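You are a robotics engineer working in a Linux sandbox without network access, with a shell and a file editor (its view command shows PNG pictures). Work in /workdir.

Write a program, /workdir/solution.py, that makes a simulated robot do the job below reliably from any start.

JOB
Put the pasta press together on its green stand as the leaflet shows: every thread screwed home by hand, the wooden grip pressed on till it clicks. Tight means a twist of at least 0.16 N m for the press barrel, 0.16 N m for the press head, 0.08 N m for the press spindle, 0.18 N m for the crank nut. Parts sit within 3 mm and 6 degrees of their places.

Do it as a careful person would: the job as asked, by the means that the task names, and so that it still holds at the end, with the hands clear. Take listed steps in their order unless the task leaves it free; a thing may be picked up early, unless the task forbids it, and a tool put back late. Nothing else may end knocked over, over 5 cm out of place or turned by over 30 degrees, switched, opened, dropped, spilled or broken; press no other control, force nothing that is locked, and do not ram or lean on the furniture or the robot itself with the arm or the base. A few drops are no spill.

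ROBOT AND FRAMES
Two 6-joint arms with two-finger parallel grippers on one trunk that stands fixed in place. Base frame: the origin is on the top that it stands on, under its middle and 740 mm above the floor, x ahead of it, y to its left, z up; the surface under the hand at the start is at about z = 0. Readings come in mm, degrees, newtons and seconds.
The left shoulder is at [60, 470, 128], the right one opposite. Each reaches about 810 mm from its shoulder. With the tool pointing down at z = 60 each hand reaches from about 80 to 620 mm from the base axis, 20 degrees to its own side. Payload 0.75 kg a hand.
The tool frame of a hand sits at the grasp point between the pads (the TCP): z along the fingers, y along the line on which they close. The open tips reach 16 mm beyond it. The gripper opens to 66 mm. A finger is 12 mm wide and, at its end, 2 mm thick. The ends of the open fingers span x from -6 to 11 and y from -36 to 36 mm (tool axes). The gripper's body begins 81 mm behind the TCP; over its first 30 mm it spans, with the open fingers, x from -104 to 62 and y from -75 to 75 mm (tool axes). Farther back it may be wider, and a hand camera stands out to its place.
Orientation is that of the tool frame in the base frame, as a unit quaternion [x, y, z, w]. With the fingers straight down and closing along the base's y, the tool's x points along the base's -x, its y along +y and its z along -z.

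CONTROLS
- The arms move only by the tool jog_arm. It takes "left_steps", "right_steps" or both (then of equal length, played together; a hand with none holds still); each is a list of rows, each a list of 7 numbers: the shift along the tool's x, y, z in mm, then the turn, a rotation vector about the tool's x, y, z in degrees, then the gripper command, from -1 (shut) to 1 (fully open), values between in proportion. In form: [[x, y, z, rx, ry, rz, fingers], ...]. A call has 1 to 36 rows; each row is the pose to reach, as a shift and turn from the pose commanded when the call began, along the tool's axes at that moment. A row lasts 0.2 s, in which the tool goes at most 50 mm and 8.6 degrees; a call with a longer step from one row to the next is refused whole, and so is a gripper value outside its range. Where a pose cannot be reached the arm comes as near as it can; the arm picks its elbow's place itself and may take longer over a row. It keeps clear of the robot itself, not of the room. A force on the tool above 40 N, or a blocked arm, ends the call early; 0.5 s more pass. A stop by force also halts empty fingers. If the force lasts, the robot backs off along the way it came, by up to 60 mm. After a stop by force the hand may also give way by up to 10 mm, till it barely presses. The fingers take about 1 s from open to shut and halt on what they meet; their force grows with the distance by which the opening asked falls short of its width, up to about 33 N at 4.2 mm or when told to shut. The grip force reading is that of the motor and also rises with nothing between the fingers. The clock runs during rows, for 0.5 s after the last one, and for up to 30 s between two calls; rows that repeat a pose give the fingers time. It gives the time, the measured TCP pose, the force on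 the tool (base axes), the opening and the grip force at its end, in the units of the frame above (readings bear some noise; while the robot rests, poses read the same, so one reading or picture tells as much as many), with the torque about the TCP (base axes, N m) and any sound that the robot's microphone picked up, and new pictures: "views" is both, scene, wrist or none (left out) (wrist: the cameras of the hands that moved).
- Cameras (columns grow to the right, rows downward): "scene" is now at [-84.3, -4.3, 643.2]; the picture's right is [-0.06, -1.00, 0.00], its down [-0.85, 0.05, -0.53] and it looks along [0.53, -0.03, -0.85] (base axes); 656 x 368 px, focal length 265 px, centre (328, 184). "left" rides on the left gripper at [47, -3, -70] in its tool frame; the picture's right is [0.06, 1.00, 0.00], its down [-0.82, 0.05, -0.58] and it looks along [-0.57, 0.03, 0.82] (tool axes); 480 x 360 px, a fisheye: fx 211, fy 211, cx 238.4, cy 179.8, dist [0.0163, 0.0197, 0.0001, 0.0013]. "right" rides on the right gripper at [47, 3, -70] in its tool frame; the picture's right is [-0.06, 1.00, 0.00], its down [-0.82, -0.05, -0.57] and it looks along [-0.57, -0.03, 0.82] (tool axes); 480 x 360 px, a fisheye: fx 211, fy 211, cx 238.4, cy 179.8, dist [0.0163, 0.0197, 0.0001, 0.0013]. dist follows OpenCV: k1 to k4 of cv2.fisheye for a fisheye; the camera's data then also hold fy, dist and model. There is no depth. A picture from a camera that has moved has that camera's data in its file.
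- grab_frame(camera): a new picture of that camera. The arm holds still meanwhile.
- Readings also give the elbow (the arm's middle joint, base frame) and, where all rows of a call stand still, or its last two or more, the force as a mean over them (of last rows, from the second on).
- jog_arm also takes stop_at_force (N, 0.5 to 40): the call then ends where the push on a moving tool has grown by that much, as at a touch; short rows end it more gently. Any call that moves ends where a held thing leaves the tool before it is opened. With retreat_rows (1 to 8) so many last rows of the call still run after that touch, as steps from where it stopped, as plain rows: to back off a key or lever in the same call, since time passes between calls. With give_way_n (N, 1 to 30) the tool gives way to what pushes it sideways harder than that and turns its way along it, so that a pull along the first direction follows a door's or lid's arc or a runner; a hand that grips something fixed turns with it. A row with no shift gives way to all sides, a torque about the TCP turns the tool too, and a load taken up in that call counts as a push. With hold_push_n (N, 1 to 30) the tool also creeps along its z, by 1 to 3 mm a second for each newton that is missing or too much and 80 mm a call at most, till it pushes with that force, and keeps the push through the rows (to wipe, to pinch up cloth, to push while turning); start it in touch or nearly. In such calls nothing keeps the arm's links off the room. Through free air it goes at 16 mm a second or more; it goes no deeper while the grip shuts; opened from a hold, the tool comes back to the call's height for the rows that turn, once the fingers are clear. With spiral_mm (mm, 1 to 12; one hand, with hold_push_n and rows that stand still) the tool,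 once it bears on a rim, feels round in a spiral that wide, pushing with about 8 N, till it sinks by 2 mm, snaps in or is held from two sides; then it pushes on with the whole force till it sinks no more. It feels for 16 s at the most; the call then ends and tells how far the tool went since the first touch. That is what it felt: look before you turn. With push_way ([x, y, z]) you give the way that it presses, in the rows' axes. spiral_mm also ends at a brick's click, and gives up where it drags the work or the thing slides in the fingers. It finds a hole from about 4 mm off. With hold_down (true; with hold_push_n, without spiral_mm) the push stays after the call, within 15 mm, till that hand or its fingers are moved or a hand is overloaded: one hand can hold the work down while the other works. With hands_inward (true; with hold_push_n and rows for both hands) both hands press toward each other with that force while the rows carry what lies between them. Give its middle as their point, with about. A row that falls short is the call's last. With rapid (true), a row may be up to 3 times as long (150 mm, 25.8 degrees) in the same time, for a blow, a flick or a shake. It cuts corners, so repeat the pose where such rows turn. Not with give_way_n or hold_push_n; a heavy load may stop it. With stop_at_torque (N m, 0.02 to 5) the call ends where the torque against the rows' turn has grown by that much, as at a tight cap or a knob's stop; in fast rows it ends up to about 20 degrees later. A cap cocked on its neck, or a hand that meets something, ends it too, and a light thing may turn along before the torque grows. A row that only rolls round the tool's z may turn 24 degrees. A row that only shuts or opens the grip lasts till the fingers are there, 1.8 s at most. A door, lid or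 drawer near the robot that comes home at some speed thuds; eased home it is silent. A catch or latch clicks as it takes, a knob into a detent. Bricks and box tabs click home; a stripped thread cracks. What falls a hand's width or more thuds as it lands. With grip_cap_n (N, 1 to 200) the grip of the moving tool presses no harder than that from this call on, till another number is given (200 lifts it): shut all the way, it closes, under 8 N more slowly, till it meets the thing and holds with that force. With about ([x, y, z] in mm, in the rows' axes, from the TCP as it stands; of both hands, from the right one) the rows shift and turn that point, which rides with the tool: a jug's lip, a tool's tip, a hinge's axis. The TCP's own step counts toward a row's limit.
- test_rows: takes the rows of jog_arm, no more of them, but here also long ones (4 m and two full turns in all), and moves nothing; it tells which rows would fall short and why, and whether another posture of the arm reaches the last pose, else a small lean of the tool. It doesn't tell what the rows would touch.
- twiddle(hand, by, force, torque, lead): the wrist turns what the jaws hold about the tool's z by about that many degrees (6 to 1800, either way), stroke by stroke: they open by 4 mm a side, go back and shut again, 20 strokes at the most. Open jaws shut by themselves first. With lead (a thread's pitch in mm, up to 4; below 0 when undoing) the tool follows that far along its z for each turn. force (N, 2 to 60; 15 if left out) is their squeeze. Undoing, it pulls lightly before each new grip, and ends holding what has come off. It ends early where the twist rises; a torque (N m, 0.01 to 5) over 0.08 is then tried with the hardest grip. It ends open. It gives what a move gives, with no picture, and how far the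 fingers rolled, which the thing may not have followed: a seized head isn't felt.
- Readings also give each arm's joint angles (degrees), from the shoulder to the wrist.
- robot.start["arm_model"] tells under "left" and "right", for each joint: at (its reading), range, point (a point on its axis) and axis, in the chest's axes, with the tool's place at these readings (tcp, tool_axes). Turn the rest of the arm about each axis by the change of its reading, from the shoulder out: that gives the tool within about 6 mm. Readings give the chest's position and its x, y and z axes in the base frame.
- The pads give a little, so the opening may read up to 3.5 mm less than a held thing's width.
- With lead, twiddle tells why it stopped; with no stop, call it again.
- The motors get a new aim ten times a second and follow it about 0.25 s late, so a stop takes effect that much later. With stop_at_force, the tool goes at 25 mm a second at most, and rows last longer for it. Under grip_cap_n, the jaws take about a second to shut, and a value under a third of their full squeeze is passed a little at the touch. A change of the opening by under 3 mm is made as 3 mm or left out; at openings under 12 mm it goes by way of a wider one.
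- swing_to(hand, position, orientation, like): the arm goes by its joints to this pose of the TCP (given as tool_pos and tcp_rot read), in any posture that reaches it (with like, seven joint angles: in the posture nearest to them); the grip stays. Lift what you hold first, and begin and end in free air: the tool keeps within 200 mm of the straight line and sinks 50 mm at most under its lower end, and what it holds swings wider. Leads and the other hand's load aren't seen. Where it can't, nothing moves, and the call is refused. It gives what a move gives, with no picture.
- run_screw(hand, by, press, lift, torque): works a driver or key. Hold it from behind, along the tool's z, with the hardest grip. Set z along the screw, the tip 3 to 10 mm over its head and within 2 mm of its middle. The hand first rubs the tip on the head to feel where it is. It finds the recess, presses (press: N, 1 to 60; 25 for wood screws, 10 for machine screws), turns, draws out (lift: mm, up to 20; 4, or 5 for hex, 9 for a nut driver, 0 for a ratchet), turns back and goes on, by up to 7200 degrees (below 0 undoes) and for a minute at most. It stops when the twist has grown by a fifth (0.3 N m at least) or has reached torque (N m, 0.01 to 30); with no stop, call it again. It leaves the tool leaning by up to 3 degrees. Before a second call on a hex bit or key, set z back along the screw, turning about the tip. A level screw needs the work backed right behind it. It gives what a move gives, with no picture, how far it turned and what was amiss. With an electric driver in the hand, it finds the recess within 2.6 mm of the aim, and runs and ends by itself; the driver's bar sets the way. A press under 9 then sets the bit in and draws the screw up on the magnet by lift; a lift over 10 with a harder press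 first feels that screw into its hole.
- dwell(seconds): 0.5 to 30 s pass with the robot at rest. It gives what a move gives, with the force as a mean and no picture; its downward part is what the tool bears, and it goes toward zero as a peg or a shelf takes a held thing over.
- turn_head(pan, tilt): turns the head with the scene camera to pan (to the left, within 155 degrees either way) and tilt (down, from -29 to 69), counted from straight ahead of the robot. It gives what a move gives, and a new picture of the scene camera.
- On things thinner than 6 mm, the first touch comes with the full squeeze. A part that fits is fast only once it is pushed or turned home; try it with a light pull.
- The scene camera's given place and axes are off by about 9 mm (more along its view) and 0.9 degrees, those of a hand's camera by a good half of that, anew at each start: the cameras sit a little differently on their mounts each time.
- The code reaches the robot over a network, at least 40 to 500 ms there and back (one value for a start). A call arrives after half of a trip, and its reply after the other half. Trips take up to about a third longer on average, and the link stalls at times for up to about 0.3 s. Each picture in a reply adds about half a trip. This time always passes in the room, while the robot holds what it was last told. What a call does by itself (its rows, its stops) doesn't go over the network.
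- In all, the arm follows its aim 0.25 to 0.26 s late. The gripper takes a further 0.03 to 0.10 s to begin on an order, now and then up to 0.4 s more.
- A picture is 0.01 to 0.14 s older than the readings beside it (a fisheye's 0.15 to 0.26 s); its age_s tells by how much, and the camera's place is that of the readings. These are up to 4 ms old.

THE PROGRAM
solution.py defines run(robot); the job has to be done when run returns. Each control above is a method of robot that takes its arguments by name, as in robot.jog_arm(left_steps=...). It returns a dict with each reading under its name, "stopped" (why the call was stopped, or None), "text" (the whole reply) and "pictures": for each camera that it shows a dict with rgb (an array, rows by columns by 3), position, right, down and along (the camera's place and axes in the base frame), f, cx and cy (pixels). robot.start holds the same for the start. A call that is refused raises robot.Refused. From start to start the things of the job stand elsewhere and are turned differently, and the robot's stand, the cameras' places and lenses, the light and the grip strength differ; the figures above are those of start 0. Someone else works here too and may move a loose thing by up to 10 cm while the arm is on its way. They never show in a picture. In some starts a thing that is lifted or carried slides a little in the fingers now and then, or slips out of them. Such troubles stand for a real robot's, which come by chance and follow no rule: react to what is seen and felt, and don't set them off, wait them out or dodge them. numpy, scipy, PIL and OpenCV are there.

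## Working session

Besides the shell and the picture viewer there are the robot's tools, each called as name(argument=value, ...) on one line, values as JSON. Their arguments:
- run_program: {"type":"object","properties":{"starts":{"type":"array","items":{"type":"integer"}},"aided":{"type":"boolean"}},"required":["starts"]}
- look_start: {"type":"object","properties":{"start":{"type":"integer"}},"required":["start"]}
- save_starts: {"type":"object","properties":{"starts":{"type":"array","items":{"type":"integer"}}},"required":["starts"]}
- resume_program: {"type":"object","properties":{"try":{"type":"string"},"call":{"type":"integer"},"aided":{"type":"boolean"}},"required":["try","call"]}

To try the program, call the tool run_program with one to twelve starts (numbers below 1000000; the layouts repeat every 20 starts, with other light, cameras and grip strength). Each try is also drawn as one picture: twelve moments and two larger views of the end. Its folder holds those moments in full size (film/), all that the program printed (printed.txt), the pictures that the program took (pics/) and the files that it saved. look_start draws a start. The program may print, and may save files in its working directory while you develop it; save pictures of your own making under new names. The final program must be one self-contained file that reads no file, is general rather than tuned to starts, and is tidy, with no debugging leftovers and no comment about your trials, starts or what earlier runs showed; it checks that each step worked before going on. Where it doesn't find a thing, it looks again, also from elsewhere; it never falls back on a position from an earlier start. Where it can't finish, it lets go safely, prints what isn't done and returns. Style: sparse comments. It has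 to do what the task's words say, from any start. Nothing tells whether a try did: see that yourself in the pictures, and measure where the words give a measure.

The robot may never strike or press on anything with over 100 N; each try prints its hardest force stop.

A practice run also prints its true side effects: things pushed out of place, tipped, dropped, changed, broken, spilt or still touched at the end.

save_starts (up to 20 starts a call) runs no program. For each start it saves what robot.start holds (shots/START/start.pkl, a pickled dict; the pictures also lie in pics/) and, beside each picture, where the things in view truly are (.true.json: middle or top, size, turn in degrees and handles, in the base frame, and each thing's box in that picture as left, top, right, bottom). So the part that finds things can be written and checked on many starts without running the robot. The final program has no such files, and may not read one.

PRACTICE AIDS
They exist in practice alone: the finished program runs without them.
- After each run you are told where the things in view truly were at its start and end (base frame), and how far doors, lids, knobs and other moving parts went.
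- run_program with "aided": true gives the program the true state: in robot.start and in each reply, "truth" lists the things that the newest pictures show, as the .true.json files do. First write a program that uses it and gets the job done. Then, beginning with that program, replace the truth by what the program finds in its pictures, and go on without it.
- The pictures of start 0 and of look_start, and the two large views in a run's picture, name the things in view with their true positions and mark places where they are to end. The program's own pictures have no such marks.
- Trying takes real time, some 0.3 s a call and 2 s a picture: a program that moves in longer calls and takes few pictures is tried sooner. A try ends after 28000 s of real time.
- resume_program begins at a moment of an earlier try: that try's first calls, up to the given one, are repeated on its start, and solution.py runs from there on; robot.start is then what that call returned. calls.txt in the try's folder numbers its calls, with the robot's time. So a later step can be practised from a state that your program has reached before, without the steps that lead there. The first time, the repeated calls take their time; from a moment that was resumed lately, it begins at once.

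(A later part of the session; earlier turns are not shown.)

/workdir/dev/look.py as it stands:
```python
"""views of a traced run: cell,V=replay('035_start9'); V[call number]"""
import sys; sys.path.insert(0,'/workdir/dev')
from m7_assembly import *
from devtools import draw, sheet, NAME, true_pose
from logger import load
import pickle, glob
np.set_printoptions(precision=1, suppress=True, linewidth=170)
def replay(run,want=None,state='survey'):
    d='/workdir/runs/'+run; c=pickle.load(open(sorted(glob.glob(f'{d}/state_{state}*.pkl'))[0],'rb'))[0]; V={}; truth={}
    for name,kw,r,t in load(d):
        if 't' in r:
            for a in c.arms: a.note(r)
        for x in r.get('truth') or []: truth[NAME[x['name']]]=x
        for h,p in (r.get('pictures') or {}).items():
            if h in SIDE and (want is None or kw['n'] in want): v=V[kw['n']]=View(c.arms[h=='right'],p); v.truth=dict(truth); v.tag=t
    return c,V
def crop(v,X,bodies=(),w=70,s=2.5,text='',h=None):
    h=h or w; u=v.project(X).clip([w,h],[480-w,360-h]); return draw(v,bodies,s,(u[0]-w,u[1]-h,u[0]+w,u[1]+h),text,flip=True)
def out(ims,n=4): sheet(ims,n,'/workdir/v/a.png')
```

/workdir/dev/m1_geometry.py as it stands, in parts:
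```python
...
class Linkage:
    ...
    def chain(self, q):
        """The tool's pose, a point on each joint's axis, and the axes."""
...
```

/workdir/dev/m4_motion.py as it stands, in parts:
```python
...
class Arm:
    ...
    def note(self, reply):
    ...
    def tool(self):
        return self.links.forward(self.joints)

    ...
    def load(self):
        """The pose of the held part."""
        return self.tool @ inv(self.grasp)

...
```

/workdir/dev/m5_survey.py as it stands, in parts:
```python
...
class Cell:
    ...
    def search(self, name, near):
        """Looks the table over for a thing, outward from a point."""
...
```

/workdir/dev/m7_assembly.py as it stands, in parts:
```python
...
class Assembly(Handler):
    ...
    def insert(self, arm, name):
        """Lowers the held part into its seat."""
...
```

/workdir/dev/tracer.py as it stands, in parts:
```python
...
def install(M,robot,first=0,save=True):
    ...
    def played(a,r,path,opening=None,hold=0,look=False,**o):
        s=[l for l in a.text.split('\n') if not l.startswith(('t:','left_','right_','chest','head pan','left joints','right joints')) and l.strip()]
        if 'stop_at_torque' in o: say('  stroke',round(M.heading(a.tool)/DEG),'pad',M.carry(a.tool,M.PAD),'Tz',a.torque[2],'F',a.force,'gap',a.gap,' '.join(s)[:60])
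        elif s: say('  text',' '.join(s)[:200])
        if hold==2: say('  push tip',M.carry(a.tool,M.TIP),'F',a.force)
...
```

run_program(starts=[100,101,102,103,104,105], aided=true)

```text
start 100: the program ran to its end; ended at 1330 s after 627 calls; force stops 0; side effects: none; picture: runs/038_start100/film.png
truly, at the start (base frame, mm): spaghetti die middle [434.0, 326.0, 8.0], turned 26.0 degrees; blue piston middle [279.0, 239.0, 31.0], turned -145.0 degrees; press crank middle [485.0, -53.0, 17.0], turned -72.0 degrees; press barrel middle [202.0, 147.0, 27.0], turned 4.0 degrees; press head middle [200.0, -122.0, 17.0], turned 103.0 degrees; press spindle middle [467.0, 89.0, 13.0], turned -24.0 degrees; crank nut middle [429.0, -314.0, 7.0], turned 126.0 degrees; wooden crank grip middle [187.0, -266.0, 12.0], turned 170.0 degrees; spindle holder middle [420.0, -170.0, 16.0], turned -90.0 degrees; pasta press leaflet middle [641.0, -103.0, 133.0], turned -88.0 degrees
truly, at the end (base frame, mm): press crank middle [377.0, -44.0, 246.0], turned -42.0 degrees; press barrel middle [350.0, -20.0, 136.0], turned -106.0 degrees; press head middle [350.0, -20.0, 194.0], turned 119.0 degrees; press spindle middle [350.0, -20.0, 212.0], turned -41.0 degrees; crank nut middle [350.0, -20.0, 248.0], turned 112.0 degrees; wooden crank grip middle [407.0, -70.0, 267.0], turned -125.0 degrees; spindle holder middle [420.0, -170.0, 16.0], turned -90.0 degrees
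[384 refit: the crank is not where it was] [393 refit: the crank is not where it was] [crank hung] [crank hung] [grip hung] The pasta press is put together.

start 101: the program ran to its end; ended at 2164 s after 644 calls; force stops 0; side effects: none; picture: runs/038_start101/film.png
truly, at the start (base frame, mm): spaghetti die middle [367.0, 308.0, 8.0], turned 45.0 degrees; blue piston middle [239.0, -33.0, 31.0], turned -123.0 degrees; press crank middle [97.0, -129.0, 17.0], turned -97.0 degrees; press barrel middle [486.0, 39.0, 27.0], turned -167.0 degrees; press head middle [226.0, 132.0, 17.0], turned 117.0 degrees; press spindle middle [219.0, -219.0, 13.0], turned 117.0 degrees; crank nut middle [520.0, -179.0, 7.0], turned -18.0 degrees; wooden crank grip middle [291.0, -210.0, 12.0], turned 73.0 degrees; spindle holder middle [420.0, -70.0, 16.0], turned -90.0 degrees; pasta press leaflet middle [664.0, -10.0, 133.0], turned -90.0 degrees
truly, at the end (base frame, mm): press crank middle [97.0, -129.0, 17.0], turned -97.0 degrees; press barrel middle [350.0, 80.0, 136.0], turned -144.0 degrees; press head middle [355.0, 73.0, 199.0], turned 125.0 degrees; press spindle middle [219.0, -219.0, 13.0], turned 117.0 degrees; crank nut middle [520.0, -179.0, 7.0], turned -18.0 degrees; wooden crank grip middle [291.0, -210.0, 12.0], turned 73.0 degrees
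[56 play: the barrel slipped out of the fingers] [64 searched barrel] [66 refit: the barrel is not where it was] [74 searched barrel] [217 inspect: the head is not on the press] [287 travel: the right arm was stopped on its way] [357 travel: the right arm was stopped on its way] [424 travel: the right arm was stopped on its way] [496 travel: the right arm was stopped on its way] [567 travel: the right arm was stopped on its way] [639 travel: the right arm was stopped on its way] Stopped: the right arm was stopped on its way. Not done: head, spindle, crank, nut, grip.

start 102: the program ran to its end; ended at 228 s after 90 calls; force stops 0; side effects: none; picture: runs/038_start102/film.png
truly, at the start (base frame, mm): spaghetti die middle [334.0, -194.0, 8.0], turned 149.0 degrees; blue piston middle [387.0, 290.0, 31.0], turned -100.0 degrees; press crank middle [139.0, -44.0, 17.0], turned 32.0 degrees; press barrel middle [413.0, 133.0, 27.0], turned -166.0 degrees; press head middle [133.0, 230.0, 17.0], turned 157.0 degrees; press spindle middle [293.0, 156.0, 13.0], turned 58.0 degrees; crank nut middle [537.0, -203.0, 7.0], turned 82.0 degrees; wooden crank grip middle [115.0, -127.0, 12.0], turned -92.0 degrees; spindle holder middle [420.0, -170.0, 16.0], turned -90.0 degrees; pasta press leaflet middle [612.0, 80.0, 133.0], turned -83.0 degrees
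truly, at the end (base frame, mm): spaghetti die middle [350.0, -20.0, 97.0], turned 132.0 degrees; blue piston middle [387.0, 290.0, 31.0], turned -100.0 degrees; press crank middle [217.0, -82.0, 17.0], turned 16.0 degrees; press barrel middle [70.0, 39.0, 27.0], turned -102.0 degrees; press head middle [133.0, 230.0, 17.0], turned 157.0 degrees; press spindle middle [293.0, 156.0, 13.0], turned 58.0 degrees; crank nut middle [537.0, -203.0, 7.0], turned 82.0 degrees; wooden crank grip middle [115.0, -127.0, 12.0], turned -92.0 degrees; spindle holder middle [420.0, -170.0, 16.0], turned -90.0 degrees
[68 play: the barrel slipped out of the fingers] [76 searched barrel] [76 mount: no hand can take the barrel where it lies] [78 mount: no hand can take the barrel where it lies] [80 mount: no hand can take the barrel where it lies] [82 mount: no hand can take the barrel where it lies] [84 mount: no hand can take the barrel where it lies] [86 mount: no hand can take the barrel where it lies] Stopped: no hand can take the barrel where it lies. Not done: barrel, piston, head, spindle, crank, nut, grip.

start 103: the program ran to its end; ended at 1087 s after 475 calls; force stops 0; side effects: none; picture: runs/038_start103/film.png
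truly, at the start (base frame, mm): spaghetti die middle [101.0, 27.0, 8.0], turned 102.0 degrees; blue piston middle [245.0, 131.0, 31.0], turned 92.0 degrees; press crank middle [396.0, -296.0, 17.0], turned -37.0 degrees; press barrel middle [381.0, 187.0, 27.0], turned 4.0 degrees; press head middle [237.0, 215.0, 17.0], turned 19.0 degrees; press spindle middle [325.0, -161.0, 13.0], turned 158.0 degrees; crank nut middle [449.0, 55.0, 7.0], turned -21.0 degrees; wooden crank grip middle [225.0, 44.0, 12.0], turned 55.0 degrees; spindle holder middle [420.0, -120.0, 16.0], turned -90.0 degrees; pasta press leaflet middle [580.0, -43.0, 133.0], turned -90.0 degrees
truly, at the end (base frame, mm): press crank middle [366.0, -4.0, 244.0], turned -65.0 degrees; press barrel middle [350.0, 30.0, 136.0], turned 112.0 degrees; press head middle [350.0, 30.0, 194.0], turned -22.0 degrees; press spindle middle [350.0, 30.0, 212.0], turned 25.0 degrees; crank nut middle [443.0, 58.0, 12.0], turned 72.0 degrees; wooden crank grip middle [225.0, 44.0, 12.0], turned 55.0 degrees
[188 travel: the right arm has no free way] [357 refit: the crank is not where it was] [365 searched crank] [crank hung] [423 play: the nut slipped out of the fingers] [427 searched nut] [433 travel: the left arm has no free way] [434 play: the nut slipped out of the fingers] [446 searched nut] [447 refit: the nut is not where it was] [452 searched nut] [453 refit: the nut is not where it was] [458 searched nut] [459 refit: the nut is not where it was] [464 searched nut] [465 refit: the nut is not where it was] [469 searched nut] [470 refit: the nut is not where it was] Stopped: the nut is not where it was. Not done: nut, grip.

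start 104: the program ran to its end; ended at 1321 s after 611 calls; force stops 2, the hardest at 46 N; side effects: none; picture: runs/038_start104/film.png
truly, at the start (base frame, mm): spaghetti die middle [281.0, -65.0, 8.0], turned 70.0 degrees; blue piston middle [148.0, 136.0, 31.0], turned -120.0 degrees; press crank middle [346.0, -197.0, 17.0], turned -12.0 degrees; press barrel middle [315.0, 345.0, 27.0], turned 86.0 degrees; press head middle [117.0, 55.0, 17.0], turned 171.0 degrees; press spindle middle [196.0, 215.0, 13.0], turned -17.0 degrees; crank nut middle [418.0, 196.0, 7.0], turned 63.0 degrees; wooden crank grip middle [376.0, -99.0, 12.0], turned 51.0 degrees; spindle holder middle [370.0, -20.0, 16.0], turned -90.0 degrees; pasta press leaflet middle [578.0, 143.0, 133.0], turned -89.0 degrees
truly, at the end (base frame, mm): press crank middle [330.0, 109.0, 246.0], turned -36.0 degrees; press barrel middle [300.0, 130.0, 136.0], turned -99.0 degrees; press head middle [300.0, 130.0, 194.0], turned -137.0 degrees; press spindle middle [300.0, 130.0, 213.0], turned -36.0 degrees; crank nut middle [300.0, 130.0, 248.0], turned 126.0 degrees; wooden crank grip middle [426.0, 11.0, 11.0], turned -122.0 degrees
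[143 travel: the right arm was stopped on its way] [piston hung] [186 refit: the head is not where it was] [crank hung] [560 travel: the right arm has no free way] [562 travel: the right arm has no free way] [564 travel: the right arm has no free way] [566 travel: the right arm has no free way] [600 inspect: the grip is not on the press] [605 searched grip] [605 mount: no hand can take the grip where it lies] [607 mount: no hand can take the grip where it lies] Stopped: no hand can take the grip where it lies. Not done: grip.

start 105: the program ran to its end; ended at 1270 s after 520 calls; force stops 0; side effects: none; picture: runs/038_start105/film.png
truly, at the start (base frame, mm): spaghetti die middle [191.0, 168.0, 8.0], turned 167.0 degrees; blue piston middle [294.0, 189.0, 31.0], turned -146.0 degrees; press crank middle [151.0, -24.0, 17.0], turned -37.0 degrees; press barrel middle [436.0, 55.0, 27.0], turned -145.0 degrees; press head middle [273.0, 284.0, 17.0], turned 4.0 degrees; press spindle middle [16.0, -137.0, 13.0], turned 64.0 degrees; crank nut middle [302.0, -161.0, 7.0], turned 149.0 degrees; wooden crank grip middle [349.0, -255.0, 12.0], turned -164.0 degrees; spindle holder middle [370.0, -170.0, 16.0], turned -90.0 degrees; pasta press leaflet middle [614.0, -3.0, 133.0], turned -90.0 degrees
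truly, at the end (base frame, mm): press crank middle [332.0, -3.0, 246.0], turned 28.0 degrees; press barrel middle [300.0, -20.0, 136.0], turned -123.0 degrees; press head middle [300.0, -20.0, 194.0], turned 33.0 degrees; press spindle middle [300.0, -20.0, 212.0], turned 28.0 degrees; crank nut middle [300.0, -20.0, 248.0], turned 141.0 degrees; wooden crank grip middle [367.0, 15.0, 267.0], turned -111.0 degrees; spindle holder middle [370.0, -170.0, 16.0], turned -90.0 degrees
[grip hung] The pasta press is put together.
```

```bash
cd /workdir/runs; echo ==101; awk '$1>=196 && $1<=290' 038_start101/trace.txt | grep -v -E "seat \[|confirm" | cut -c1-170 | head -22;  echo; awk '$1>=50 && $1<=75' 038_start101/trace.txt | cut -c1-170 | head -14; echo ==102;  awk '$1>=58 && $1<=76' 038_start102/trace.txt | cut -c1-170; grep -h "picked" 038_*/trace.txt | awk '{print $4,$9,$11}' | sort | uniq -c | awk '{printf "%s:%s/%s ",$2,$3,$4}'
```

```text
==101
202 492s   text stopped in row 6 (left hand): the held thing left the tool; the commanded pose is now the measured one
202 492s   in hand head 0.60 n203 s2.2 pad [-1.1  2.  18.2] lean 11 foot [-122.1   52.8   20.2] tilt 3.6 F [-0.1 -0.1 -2.3] true [226.0, 135.0, 20.0] y118 t1
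202 492s picked head left lean 15 gap 26.1 force 25.2 pad [-1.1  2.  18.2] lean now 11
204 504s   in hand head 0.67 n179 s2.7 pad [-2.8  4.5 22.9] lean 16 foot [ -0.6  -0.2 212.9] tilt 5.3 F [-4.1  4.8 -6.1] true [348.0, 82.0, 218.0] y124 t4
205 504s   side 0.44 n104 s3.2 foot [  0.9  -0.6 212.9] tilt 5.3 pad [-2.8  4.5 22.9] lean 16
207 506s   in hand head 0.64 n197 s5.2 pad [-3.2  6.6 35.5] lean 31 foot [ -5.1   6.  187.2] tilt 15.1 F [ 4.5 -5.4  0.6] true [347.0, 84.0, 205.0] y124 t2
208 506s   side 0.48 n116 s5.0 foot [ -4.6   5.8 187.2] tilt 15.1 pad [-3.2  6.6 35.5] lean 31
210 509s   lowered 0 [-0.  -0.   2.5]
211 511s   in hand head 0.80 n209 s4.6 pad [-0.9  1.9 35.8] lean 30 foot [ -1.9   2.5 186.5] tilt 1.9 F [ 3.  -4.6  2.5] true [349.0, 83.0, 204.0] y124 t3
212 511s   side 0.69 n123 s1.5 foot [ -1.5   1.7 185. ] tilt 3.6 pad [-0.5  1.8 37.4] lean 28
212 511s  sunk True head -53 aim z 181.8
212 511s inserted head [ -1.9   1.5 185. ] q [52.8  2.6 91.8  1.3 54.  -0.7]
214 516s   sight head 0.44 n194 [  0.6  -1.6 185.3] tilt 0.1 true [355.0, 73.0, 199.0] y126 t20
216 526s   sight head 0.41 n165 [ -0.7  -1.4 183. ] tilt 0.2 true [355.0, 73.0, 199.0] y126 t20
217 529s   sight head 0.36 n168 [  1.1   0.2 184.2] tilt 0.4 true [355.0, 73.0, 199.0] y126 t20
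217 529s TROUBLE in inspect : the head is not on the press
220 537s MOUNT head
287 801s   text the right upper arm leant on something, up to 48 N hardest press of base, trunk or arm so far: 45 N stops so far: 1 stopped in row 4 (right hand): the arm
287 801s TROUBLE in travel : the right arm was stopped on its way
288 802s   text hardest press of base, trunk or arm so far: 45 N stops so far: 1
289 804s   text the right upper arm leant on something, up to 5 N hardest press of base, trunk or arm so far: 45 N stops so far: 1
290 808s MOUNT head

50 141s   confirm barrel 0.93 [-0.4  0.5 -0.6]
51 143s   confirm barrel 0.92 [-1.5 -0.1  1.2]
55 150s   in hand barrel 0.82 n305 s0.2 pad [ 6.8 -0.1 50.7] lean 70 foot [184.4 -26.4  69.6] tilt 93.4 F [ 1.7 -2.6 -7.7] true [484.0, 41.0, 67.0] y-167 t93
55 150s picked barrel left lean 70 gap 43.5 force 24.7 pad [ 6.8 -0.1 50.7] lean now 70
56 152s TROUBLE in play : the barrel slipped out of the fingers
59 160s MOUNT barrel
64 174s   confirm barrel 0.68 [-0.1  0.3 -0.2]
64 174s   confirm barrel 0.52 [-1.  -0.9  0. ]
64 174s found barrel [528.8  -9.3  29.8] true [462.0, -26.0, 27.0] y-70 t94
64 174s pick barrel right [528.8  -9.3  29.8] q [  52.2   42.6   67.2  -22.5   48.3 -132.1]
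66 186s   confirm barrel 0.48 [-3.   0.9 -0.9]
66 186s   confirm barrel 0.49 [-0.2 -0.1 -0.6]
66 186s TROUBLE in refit : the barrel is not where it was
69 194s MOUNT barrel
==102
60 155s put down [211.1  38.4  78.3]
60 155s pick barrel left [246.3   3.5  30.1] q [  76.2   15.6  114.7  -31.9   27.8 -123.8]
61 162s   confirm barrel 0.96 [ 1.8  1.3 -0.7]
62 164s   confirm barrel 0.94 [-0.  -0.   0.9]
67 171s   in hand barrel 0.80 n258 s0.8 pad [ 2.7 -0.  49.3] lean 67 foot [-105.4   29.2   70.9] tilt 94.4 F [ 0.5 -0.1 -8.5] true [208.0, 45.0, 68.0] y82 t94
67 171s picked barrel left lean 65 gap 44.5 force 26.8 pad [ 2.7 -0.  49.3] lean now 67
68 176s TROUBLE in play : the barrel slipped out of the fingers
71 184s MOUNT barrel
74 199s   confirm barrel 0.5 [-0.  -0.3 -0.2]
76 209s   confirm barrel 0.93 [-0.3 -0.2 -0.5]
76 209s found barrel [53.4 89.2 29.2] true [70.0, 39.0, 27.0] y-102 t94
76 209s TROUBLE in mount : no hand can take the barrel where it lies
barrel:43.2/24.1 barrel:43.4/32.5 barrel:43.5/24.7 barrel:43.5/25.1 barrel:44.2/26.4 barrel:44.5/24.3 barrel:44.5/26.8 barrel:44.6/32.8 barrel:44.8/24.0 barrel:44.8/24.1 barrel:44.8/33.3 crank:17.4/32.7 crank:17.4/32.8 crank:17.4/32.9 crank:17.5/23.8 crank:17.6/24.0 crank:17.6/24.3 die:40.6/33.4 die:40.7/24.0 die:40.8/24.7 die:40.8/27.1 die:41.0/24.0 die:41.0/33.2 grip:22.8/32.7 grip:23.2/32.3 grip:23.4/33.0 grip:23.6/23.9 head:26.1/25.2 head:57.2/32.6 head:57.6/23.9 head:57.8/24.2 head:57.8/33.1 nut:23.2/32.7 nut:23.4/33.3 nut:24.3/24.3 nut:25.1/24.2 piston:36.4/33.0 piston:36.5/23.5 piston:36.6/33.3 piston:36.6/33.6 piston:36.8/24.6 piston:36.9/24.8 spindle:23.9/23.8 spindle:24.0/23.9 spindle:24.0/33.3 spindle:24.2/33.2 spindle:24.3/24.4 
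```

```bash
cd /workdir/runs; cat > ../dev/slides.py <<'E'
import sys,re,glob,numpy as np
for d in sorted(sum([glob.glob('/workdir/runs/'+a+'*') for a in sys.argv[1:]],[])):
    out=[]; ep=None
    for l in open(d+'/trace.txt'):
        if ' pick ' in l: ep=[l.split()[3],[]]; out.append(ep)
        m=re.search(r'^(\d+) .*in hand (\w+) .*pad \[([^\]]*)\] lean (\d+)',l)
        if m and ep: ep[1].append((int(m[1]),np.array(m[3].split(),float),int(m[4])))
        if ('slipped' in l or 'left the tool' in l) and ep: ep[1].append(l.split()[0])
    s=''
    for n,e in out:
        if not e: continue
        s+=' '+n; last=None
        for x in e:
            if isinstance(x,str): s+=f'[OUT {x}]'; continue
            if last is not None and (np.linalg.norm(x[1]-last[1])>2.2 or abs(x[2]-last[2])>4): s+=f'[{x[0]} {(x[1]-last[1]).round().astype(int).tolist()} {x[2]-last[2]}]'.replace(', ',',')
            last=x
    print(d[-12:],s)
E
python3 ../dev/slides.py 035 036 037 038; echo; grep -h -E "leant|force|blocked" 038_start10[14]/trace.txt | grep text | cut -c1-220 | awk '!s[$4 $5 $6 $7 $8 $9 $10]++' | head; sed -n '/^14[0-3] /p' 038_start104/trace.txt | cut -c1-200
```

```text
s/035_start4 
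s/035_start9  die barrel barrel piston[OUT 138] piston head spindle
s/036_start9  spindle crank[358 [0,0,1] 7][OUT 359]
s/037_start9  crank nut[403 [-1,3,1] 2] grip grip[531 [3,0,7] -6][534 [-3,0,0] 5]
038_start100  die barrel piston head spindle spindle crank nut grip
038_start101  die barrel[OUT 56] barrel[83 [-3,0,0] -2] barrel piston head[OUT 202][204 [-2,2,5] 5][207 [0,2,13] 15][211 [2,-5,0] -1]
038_start102  die barrel barrel[OUT 68]
038_start103  die barrel barrel piston head spindle crank crank nut[OUT 423] nut[OUT 434]
038_start104  die barrel piston piston head spindle[285 [3,0,-1] -2] crank crank nut grip grip
038_start105  die barrel barrel piston head spindle crank nut grip

287 801s   text the right upper arm leant on something, up to 48 N hardest press of base, trunk or arm so far: 45 N stops so far: 1 stopped in row 4 (right hand): the arm was blocked (upper arm on something outside);
143 325s   text stops so far: 1, the hardest at 46 N stopped in row 6 (right hand): the force on the tool passed its limit at 46 N (the readings are from after the stop); the commanded pose is now the measured one
145 328s   text stops so far: 2, the hardest at 46 N stopped in row 6 (right hand): the force on the tool passed its limit at 40 N (the readings are from after the stop); the commanded pose is now the measured one
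140 318s   in hand piston 0.99 n155 s1.0 pad [-0.1 -0.9 55.6] lean 19 foot [-153.     6.7   49.1] tilt 1.0 F [-0.  -0.6 -3.9] true [147.0, 137.0, 80.0] y-121 t1
140 318s picked piston left lean 20 gap 36.4 force 33.0 pad [-0.1 -0.9 55.6] lean now 19
143 325s   text stops so far: 1, the hardest at 46 N stopped in row 6 (right hand): the force on the tool passed its limit at 46 N (the readings are from after the stop); the commanded pose is now the
143 325s TROUBLE in travel : the right arm was stopped on its way
```

```bash
cd /workdir/dev; cat > t17.py <<'E'
from look import *
import sys
run=sys.argv[1]; want=[int(x) for x in sys.argv[2:]]
d='/workdir/runs/'+run; c=pickle.load(open(sorted(glob.glob(f'{d}/state_survey*.pkl'))[0],'rb'))[0]
print({k:v[:2,3].round().tolist() for k,v in c.room.poses.items() if k in('stand','leaflet')})
for name,kw,r,t in load(d):
    if kw['n'] in want and 't' in r:
        for a in c.arms:
            a.note(r); print(kw['n'],a.hand,len(kw.get(a.hand+'_steps',[])),'q',(a.joints/DEG).round().astype(int),'tcp',a.tool[:3,3].round(),'elbow',np.round(r[a.hand+'_elbow']),'wrist',a.links.chain(a.joints)[1][4].round(),'F',a.force.round())
E
python3 t17.py 038_start104 141 143 145; python3 t17.py 038_start101 286 287; python3 t17.py 038_start104 560;  python3 t17.py 038_start103 188 433; awk '$1>=552 && $1<=605' ../runs/038_start104/trace.txt | grep -v -E "seat \[|confirm" | cut -c1-165
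```

```text
{'leaflet': [498.0, 145.0], 'stand': [300.0, 132.0]}
141 left 20 q [55  0 84  0 79  1] tcp [300. 132. 274.] elbow [ 93. 423. 428.] wrist [263. 181. 464.] F [ 3. -5.  2.]
141 right 0 q [ -7 -36 117  -1  88   3] tcp [ 269. -500.  255.] elbow [ -64. -456.  407.] wrist [ 231. -492.  451.] F [0. 0. 0.]
145 left 0 q [55  0 84  0 79  1] tcp [300. 133. 274.] elbow [ 93. 423. 429.] wrist [263. 182. 464.] F [ 0. -1. -0.]
145 right 6 q [-12 -17  92  -1 103   7] tcp [ 323. -530.  311.] elbow [  33. -465.  433.] wrist [ 317. -524.  510.] F [ 2. -0.  1.]
{'leaflet': [589.0, -11.0], 'stand': [354.0, 80.0]}
286 left 0 q [ -8 -35 117   0  88   2] tcp [270. 502. 251.] elbow [-61. 452. 409.] wrist [236. 495. 448.] F [-2.  0. -2.]
286 right 10 q [ 32 -40 129   0  96  -1] tcp [ 174. -398.  204.] elbow [ -67. -545.  396.] wrist [ 188. -390.  403.] F [2. 1. 1.]
287 left 0 q [ -8 -35 117   0  88   2] tcp [270. 502. 251.] elbow [-61. 452. 409.] wrist [235. 495. 448.] F [1. 0. 1.]
287 right 11 q [ 43 -41 129   0  97  -2] tcp [ 154. -379.  205.] elbow [ -52. -571.  394.] wrist [ 167. -368.  404.] F [ 0.  1. -0.]
{'leaflet': [498.0, 145.0], 'stand': [300.0, 132.0]}
560 left 0 q [ -8 -36 118   0  87   3] tcp [262. 499. 251.] elbow [-66. 452. 406.] wrist [226. 495. 448.] F [ 1. -0.  1.]
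560 right 10 q [67 36 67  4 82 47] tcp [243.  -3.  68.] elbow [ 145. -259.  332.] wrist [261.   7. 266.] F [ 0.  1. -3.]
{'leaflet': [508.0, -46.0], 'stand': [355.0, 29.0]}
188 left 7 q [56 24 55  0 86  0] tcp [349.  37. 243.] elbow [157. 321. 377.] wrist [319.  79. 436.] F [ 1. -1. -3.]
188 right 0 q [ 87  22  95 -88  71 115] tcp [276.   8. 210.] elbow [  66. -301.  383.] wrist [ 85. -38. 248.] F [-0. -0.  1.]
433 left 10 q [ 43  50  42  10  86 102] tcp [455.  56.  65.] elbow [255. 285. 274.] wrist [474.  85. 262.] F [ 1. -1. -4.]
433 right 0 q [ -7 -36 118  -1  87   3] tcp [ 268. -500.  252.] elbow [ -64. -457.  407.] wrist [ 233. -493.  448.] F [ 0. -0.  0.]
552 1212s   text stops so far: 2, the hardest at 46 N
553 1213s   text stops so far: 2, the hardest at 46 N
554 1215s   text stops so far: 2, the hardest at 46 N
554 1215s   in hand grip 0.96 n84 s1.3 pad [ 4.9 -0.1 37.5] lean 91 foot [  61.6 -137.9   56.4] tilt 83.9 F [ 0.4  0.3 -3.2] true [375.0, -98.0, 59.0] y-4 t84
554 1215s picked grip right lean 90 gap 22.8 force 32.7 pad [ 4.9 -0.1 37.5] lean now 91
555 1219s   text stops so far: 2, the hardest at 46 N
555 1219s   in hand grip 0.95 n88 s0.9 pad [ 5.9 -0.  37.1] lean 90 foot [-58.  -53.1  56.3] tilt 82.3 F [-0.8 -2.1  1.1] true [249.0, -1.0, 60.0] y-30 t83
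556 1221s   text stops so far: 2, the hardest at 46 N
557 1222s   text stops so far: 2, the hardest at 46 N
558 1223s   text stops so far: 2, the hardest at 46 N
559 1224s   text stops so far: 2, the hardest at 46 N
560 1227s   text stops so far: 2, the hardest at 46 N
560 1227s put down [239.7  -4.2  58. ]
560 1227s pick grip right [275.2   8.6   8.1] q [ 79.3  27.7  97.4 -35.4  44.9 -98.1]
560 1227s TROUBLE in travel : the right arm has no free way
561 1228s   text stops so far: 2, the hardest at 46 N
562 1230s   text stops so far: 2, the hardest at 46 N
562 1230s MOUNT grip
562 1230s pick grip right [275.2   8.6   8.1] q [ 79.3  27.7  97.4 -35.4  44.9 -98.1]
562 1230s TROUBLE in travel : the right arm has no free way
563 1231s   text stops so far: 2, the hardest at 46 N
564 1232s   text stops so far: 2, the hardest at 46 N
564 1232s MOUNT grip
564 1232s pick grip right [275.2   8.6   8.1] q [ 79.3  27.7  97.4 -35.4  44.9 -98.1]
564 1232s TROUBLE in travel : the right arm has no free way
565 1233s   text stops so far: 2, the hardest at 46 N
566 1234s   text stops so far: 2, the hardest at 46 N
566 1234s MOUNT grip
566 1234s pick grip right [275.2   8.6   8.1] q [ 79.3  27.7  97.4 -35.4  44.9 -98.1]
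566 1234s TROUBLE in travel : the right arm has no free way
567 1235s   text stops so far: 2, the hardest at 46 N
568 1236s   text stops so far: 2, the hardest at 46 N
568 1236s MOUNT grip
568 1236s pick grip right [275.2   8.6   8.1] q [ 79.3  27.7  97.4 -35.4  44.9 -98.1]
569 1243s   text stops so far: 2, the hardest at 46 N
570 1245s   text stops so far: 2, the hardest at 46 N
571 1246s   text stops so far: 2, the hardest at 46 N
572 1248s   text stops so far: 2, the hardest at 46 N
573 1248s   text stops so far: 2, the hardest at 46 N
574 1249s   text stops so far: 2, the hardest at 46 N
575 1252s   text stops so far: 2, the hardest at 46 N
575 1252s   in hand grip 0.96 n82 s0.5 pad [ 2.   0.1 36.5] lean 55 foot [-58.2 -54.3  53.8] tilt 83.7 F [ 0.2  0.3 -3.2] true [248.0, -3.0, 58.0] y-37 t83
575 1252s picked grip right lean 55 gap 23.2 force 32.3 pad [ 2.   0.1 36.5] lean now 55
576 1258s   text stops so far: 2, the hardest at 46 N
577 1263s   text stops so far: 2, the hardest at 46 N
577 1263s   in hand grip 0.84 n87 s0.3 pad [ 2.5  0.1 36.3] lean 55 foot [  0.3  -3.2 287.9] tilt 0.5 F [-2.3 -5.2 -2.7] true [332.0, 59.0, 315.0] y-128 t0
578 1263s   side 0.90 n60 s1.2 foot [  1.   -1.4 288.6] tilt 0.9 pad [-0.  -0.1 35.6] lean 56
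579 1265s   text stops so far: 2, the hardest at 46 N
580 1266s   text stops so far: 2, the hardest at 46 N
581 1266s   in hand grip 0.81 n82 s1.6 pad [ 2.   0.2 36.4] lean 56 foot [ -1.2  -3.2 275. ] tilt 1.0 F [ 2.1  2.1 -0.4] true [331.0, 57.0, 301.0] y-127 t1
582 1266s   side 0.94 n63 s0.9 foot [ -0.8  -2.1 274.1] tilt 1.2 pad [ 0.5 -0.  37.3] lean 56
583 1266s   text stops so far: 2, the hardest at 46 N
584 1267s   text stops so far: 2, the hardest at 46 N
585 1268s   text stops so far: 2, the hardest at 46 N
586 1269s   text stops so far: 2, the hardest at 46 N
587 1270s   text stops so far: 2, the hardest at 46 N
588 1270s   text stops so far: 2, the hardest at 46 N
589 1271s   text stops so far: 2, the hardest at 46 N
590 1272s   text stops so far: 2, the hardest at 46 N
591 1273s   text stops so far: 2, the hardest at 46 N
592 1273s   text stops so far: 2, the hardest at 46 N
592 1273s   lowered 9 [ 0.2 -0.5  0.1]
593 1275s   text stops so far: 2, the hardest at 46 N
593 1275s   in hand grip 0.92 n86 s1.4 pad [ 2.3  0.1 36.3] lean 56 foot [ -0.5  -1.  257.7] tilt 1.0 F [2.4 5.5 2.1] true [331.0, 59.0, 283.0] y-127 t1
594 1275s   side 0.95 n64 s1.8 foot [  0.3   0.9 254.7] tilt 0.7 pad [ 0.1 -0.  39.4] lean 56
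594 1275s  sunk True head 64 aim z 248.4
595 1277s   text stops so far: 2, the hardest at 46 N
595 1277s inserted grip [  0.7   1.  247.9] q [63.1 12.6 77.9  1.1 32.7 -1.8]
596 1278s   text heard: thud stops so far: 2, the hardest at 46 N
597 1280s   text stops so far: 2, the hardest at 46 N
597 1280s   sight grip 0.36 n89 [ -0.    0.3 262.6] tilt 0.1 true [426.0, 11.0, 11.0] y-122 t84
598 1284s   text stops so far: 2, the hardest at 46 N
599 1288s   text stops so far: 2, the hardest at 46 N
599 1288s   sight grip 0.40 n73 [  0.1  -0.1 240.6] tilt 0.2 true [426.0, 11.0, 11.0] y-122 t84
600 1291s   text stops so far: 2, the hardest at 46 N
600 1291s   sight grip 0.39 n72 [  1.   -1.3 262.4] tilt 0.3 true [426.0, 11.0, 11.0] y-122 t84
600 1291s TROUBLE in inspect : the grip is not on the press
601 1292s   text stops so far: 2, the hardest at 46 N
602 1293s   text stops so far: 2, the hardest at 46 N
603 1298s MOUNT grip
604 1304s   text stops so far: 2, the hardest at 46 N
605 1309s   text stops so far: 2, the hardest at 46 N
605 1309s found grip [449.2  -0.9   7.6] true [426.0, 11.0, 11.0] y-122 t84
605 1309s TROUBLE in mount : no hand can take the grip where it lies
```

```bash
cd /workdir; python3 -c "
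import cv2,numpy as np
a=[cv2.imread(f'runs/038_start{s}/film.png')[600:920,:640] for s in (101,104,102,103)]
cv2.imwrite('v/a.png',np.vstack([np.hstack(a[:2]),np.hstack(a[2:])]))"
```

```text
(no output)
```

View /workdir/v/a.png

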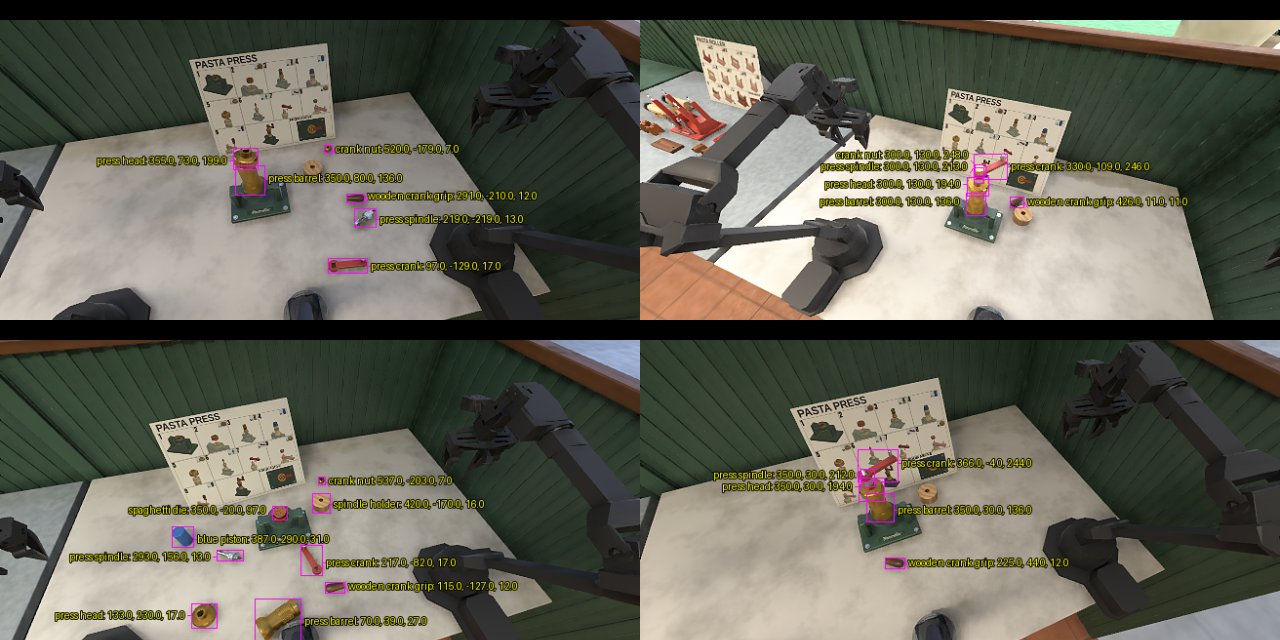

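```bash
cd /workdir/dev; python3 - <<'E'
import pickle,glob,numpy as np,cv2
for s in range(0,20):
    st=pickle.load(open(f'/workdir/shots/{s}/start.pkl','rb')); p=st['pictures']['scene']
    R=np.array([p['right'],p['down'],p['along']]); e=np.array(p['position'])
    def line(P):
        v=(P-e)@R.T; uv=v[:,:2]/v[:,2:]*p['f']+[p['cx'],p['cy']]; ok=(uv>0).all(1)&(uv<np.array(p['rgb'].shape[1::-1])-1).all(1)
        g=np.full(len(P),np.nan); g[ok]=p['rgb'][uv[ok,1].astype(int),uv[ok,0].astype(int)].mean(1); return g
    t=np.arange(400,900,5.); out=[]
    for f in (lambda k:np.c_[0*t+k,-t,0*t],lambda k:np.c_[0*t+k,t,0*t]):
        r=[]
        for k in (380,450,520):
            g=line(f(k)); b=np.where(g<0.5*np.nanmedian(g[:10]))[0]; r.append(int(t[b[0]]) if len(b) else -1)
        out.append(r)
    r=[]
    for k in (-450,-380,400,470):
        g=line(np.c_[t,0*t+k,0*t]); b=np.where(g<0.5*np.nanmedian(g[:10]))[0]; r.append(int(t[b[0]]) if len(b) else -1)
    print(s,'right',max(out[0]),'left',max(out[1]),'back',max(r),end=' | ')
E
echo; python3 - <<'E'
import sys; sys.path.insert(0,'/workdir/dev')
from logger import load
last=None
for n,kw,r,t in load('/workdir/runs/038_start104'):
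    for x in r.get('truth') or []:
        if x['name']=='press spindle' and x['centre'][2]>200 and (last is None or abs(x['yaw']-last)>1.5): print(kw['n'],t,x['centre'],x['yaw']); last=x['yaw']
E
awk '$1>=340 && $1<=550' ../runs/038_start104/trace.txt | grep -E "square|sight|strokes|inserted|push|stopped in" | cut -c1-150
```

```text
0 right 700 left 690 back 775 | 1 right 635 left 765 back 895 | 2 right 715 left 475 back 780 | 3 right 670 left 735 back 760 | 4 right 510 left 845 back 705 | 5 right 470 left 680 back 715 | 6 right 505 left 725 back 770 | 7 right 675 left 685 back 725 | 8 right 890 left 550 back 830 | 9 right 615 left 765 back 725 | 10 right 595 left 780 back 760 | 11 right 500 left 715 back 740 | 12 right 630 left 740 back 715 | 13 right 700 left 705 back 760 | 14 right 635 left 685 back 685 | 15 right 615 left 810 back 750 | 16 right 710 left 680 back 880 | 17 right 670 left -1 back 725 | 18 right 530 left 655 back 690 | 19 right 720 left 665 back 775 | 
281 spindle [298.0, 133.0, 275.0] 110.0
305 spindle [300.0, 130.0, 246.0] -11.0
309 spindle [300.0, 130.0, 243.0] -131.0
314 spindle [300.0, 130.0, 243.0] -134.0
315 spindle [300.0, 130.0, 240.0] 105.0
320 spindle [300.0, 130.0, 238.0] -15.0
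324 spindle [300.0, 130.0, 235.0] -136.0
328 spindle [300.0, 130.0, 232.0] 103.0
332 spindle [300.0, 130.0, 230.0] -17.0
336 spindle [300.0, 130.0, 227.0] -138.0
340 spindle [300.0, 130.0, 224.0] 101.0
344 spindle [300.0, 130.0, 222.0] -19.0
348 spindle [300.0, 130.0, 219.0] -140.0
352 spindle [300.0, 130.0, 216.0] 99.0
356 spindle [300.0, 130.0, 214.0] -21.0
360 spindle [300.0, 130.0, 213.0] -58.0
366 spindle [300.0, 130.0, 213.0] -65.0
417 crank [300.0, 130.0, 213.0] -68.0
566 grip [300.0, 130.0, 213.0] -65.0
568 grip [300.0, 130.0, 213.0] -59.0
569 grip [300.0, 130.0, 213.0] -36.0
360 796s   stroke -31 pad [299.9 132.1 220.4] Tz -0.15 F [-0.1  0.3  0. ] gap 24.0 stops so far: 2, the hardest at 46 N stopped in row 6 (left 
366 802s   stroke -2 pad [300.  132.1 220.9] Tz -0.19 F [ 1.3  0.2 -2.8] gap 24.0 stops so far: 2, the hardest at 46 N stopped in row 3 (left 
372 808s   stroke -1 pad [301.6 132.3 220.1] Tz -0.16 F [ 1.3  0.6 -0.2] gap 24.0 stops so far: 2, the hardest at 46 N stopped in row 3 (left 
374 810s   sight spindle 0.86 n78 [ -0.3  -0.  169.8] tilt 0.1 true [300.0, 130.0, 213.0] y-66 t0
378 824s square 24.2 true [300.0, 130.0, 213.0] y-66 t0
418 906s inserted crank [ -0.3   0.8 232.5] q [ 52.5  -0.3  89.9   6.   66.9 -14.6]
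420 910s   sight crank 0.85 n166 [  0.7   0.1 229.1] tilt 2.7 true [314.0, 96.0, 244.0] y-68 t4
425 923s   push tip [298.5 136.9 241.9] F [ 3.6 -5.2  5.1]
426 925s   push tip [298.1 137.3 240.5] F [ 2.3 -3.2  6.7]
427 926s   push tip [298.1 137.2 240.4] F [ 1.2 -2.2  9.5]
428 929s   sight crank 0.95 n132 [  0.6   0.1 228.4] tilt 3.7 true [315.0, 96.0, 244.0] y-68 t4
450 964s inserted nut [  0.2   0.3 247.3] q [54.7 -0.1 84.  -0.6 79.9  0.5]
452 967s   sight nut 0.89 n116 [ -0.4   0.9 249.5] tilt 0.2 true [300.0, 130.0, 255.0] y103 t0
452 967s strokes nut left [  20.     5.6 -114.4]
534 1181s   stroke -12 pad [300.2 132.  251.8] Tz -0.25 F [1.3 0.7 0.4] gap 23.2 stops so far: 2, the hardest at 46 N stopped in row 4 (left 
540 1188s   stroke -14 pad [300.2 132.1 250.3] Tz -0.22 F [ 1.7 -0.5  0.3] gap 23.2 stops so far: 2, the hardest at 46 N stopped in row 5 (left 
546 1197s   sight nut 0.93 n75 [  0.1   0.1 240.9] tilt 0.1 true [300.0, 130.0, 248.0] y92 t0
```

```bash
cd /workdir/dev; sed -i "s/c=pickle.load(open(sorted(glob.glob(f'{d}\/state_{state}\*.pkl'))\[0\],'rb'))\[0\];/c=pickle.load(open(sorted(glob.glob(f'{d}\/state_{state}*.pkl'))[0],'rb'))[0]; c.room.heard='';/" look.py
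sed -i "s/ and l.strip()\]/ and l.strip() and not l.startswith(('stops so far','hardest press'))]/" tracer.py
awk '$1>=416 && $1<=447' ../runs/038_start103/trace.txt | grep -v "stops so far" | cut -c1-160; awk '$1>=420 && $1<=434' ../runs/038_start103/calls.txt | tr '\n' ' '; cat > t18.py <<'E'
from look import *
c,V=replay('038_start103',[417,418,422,427,428,429,433,446,447])
ims=[]
for n,v in V.items():
    t=v.truth['nut']; ims.append(crop(v,np.array(t['centre'],float),[],50,2.6,f"{n} z{t['centre'][2]:.0f} t{t['tilt']}"))
out(ims,5)
E
python3 t18.py
```

```text
416 915s pressed
416 915s   sight crank 0.88 n115 [  0.3  -0.1 228.6] tilt 3.3 true [366.0, -4.0, 244.0] y-65 t4
416 915s DONE crank true [366.0, -4.0, 244.0] y-65 t4
416 915s MOUNT nut
416 915s pick nut left [455.1  53.5  -0.3] q [ 42.8  51.6  48.4  10.   78.  100.9]
418 925s   confirm nut 0.86 [-0.6  0.2 -0.1]
419 927s   confirm nut 0.85 [-0.2 -0.5  0.8]
423 932s TROUBLE in play : the nut slipped out of the fingers
426 940s MOUNT nut
427 945s   confirm nut 1.0 [-0.  0.  0.]
427 945s found nut [455.1  52.9   0.1] true [449.0, 55.0, 7.0] y-17 t0
427 945s pick nut left [455.1  52.9   0.1] q [ 42.8  51.7  48.1  10.   78.2 101. ]
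428 950s   confirm nut 0.94 [-0.7  0.2 -0.4]
429 952s   confirm nut 0.8 [-0.6 -0.7  0.7]
433 958s   in hand nut 0.91 n106 s1.1 pad [-0.2  0.2 10.2] lean 13 foot [98.4 24.2 45.7] tilt 2.7 F [ 1.  -0.6 -3.7] true [449.0, 55.0, 52.0] y-16 t0
433 958s picked nut left lean 10 gap 24.3 force 24.3 pad [-0.2  0.2 10.2] lean now 13
433 958s TROUBLE in travel : the left arm has no free way
434 961s TROUBLE in play : the nut slipped out of the fingers
437 968s MOUNT nut
438 973s   confirm nut 0.64 [ 0.1 -0.   0.1]
439 976s   confirm nut 0.66 [ 0.1 -0.1 -0.2]
440 979s   confirm nut 0.56 [ 0.1  0.1 -0. ]
442 988s   confirm nut 0.53 [ 0.1 -0.   0. ]
446 1002s   confirm nut 0.76 [ 0.1 -0.  -0. ]
446 1002s found nut [451.9  53.4  -0. ] true [443.0, 58.0, 12.0] y72 t90
446 1002s pick nut left [451.9  53.4  -0. ] q [ 40.5  45.3  62.   19.9  65.2 -71.7]
447 1009s   confirm nut 0.38 [0. 0. 0.]
447 1009s TROUBLE in refit : the nut is not where it was
420 928.5 s jog_arm 421 929.2 s jog_arm 422 930.2 s jog_arm 423 932.3 s jog_arm 424 933.6 s jog_arm 425 935.6 s jog_arm 426 940.2 s dwell 427 945.0 s jog_arm 428 950.2 s jog_arm 429 952.3 s jog_arm 430 953.7 s jog_arm 431 954.4 s jog_arm 432 955.5 s jog_arm 433 958.1 s jog_arm 434 960.8 s jog_arm 
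```

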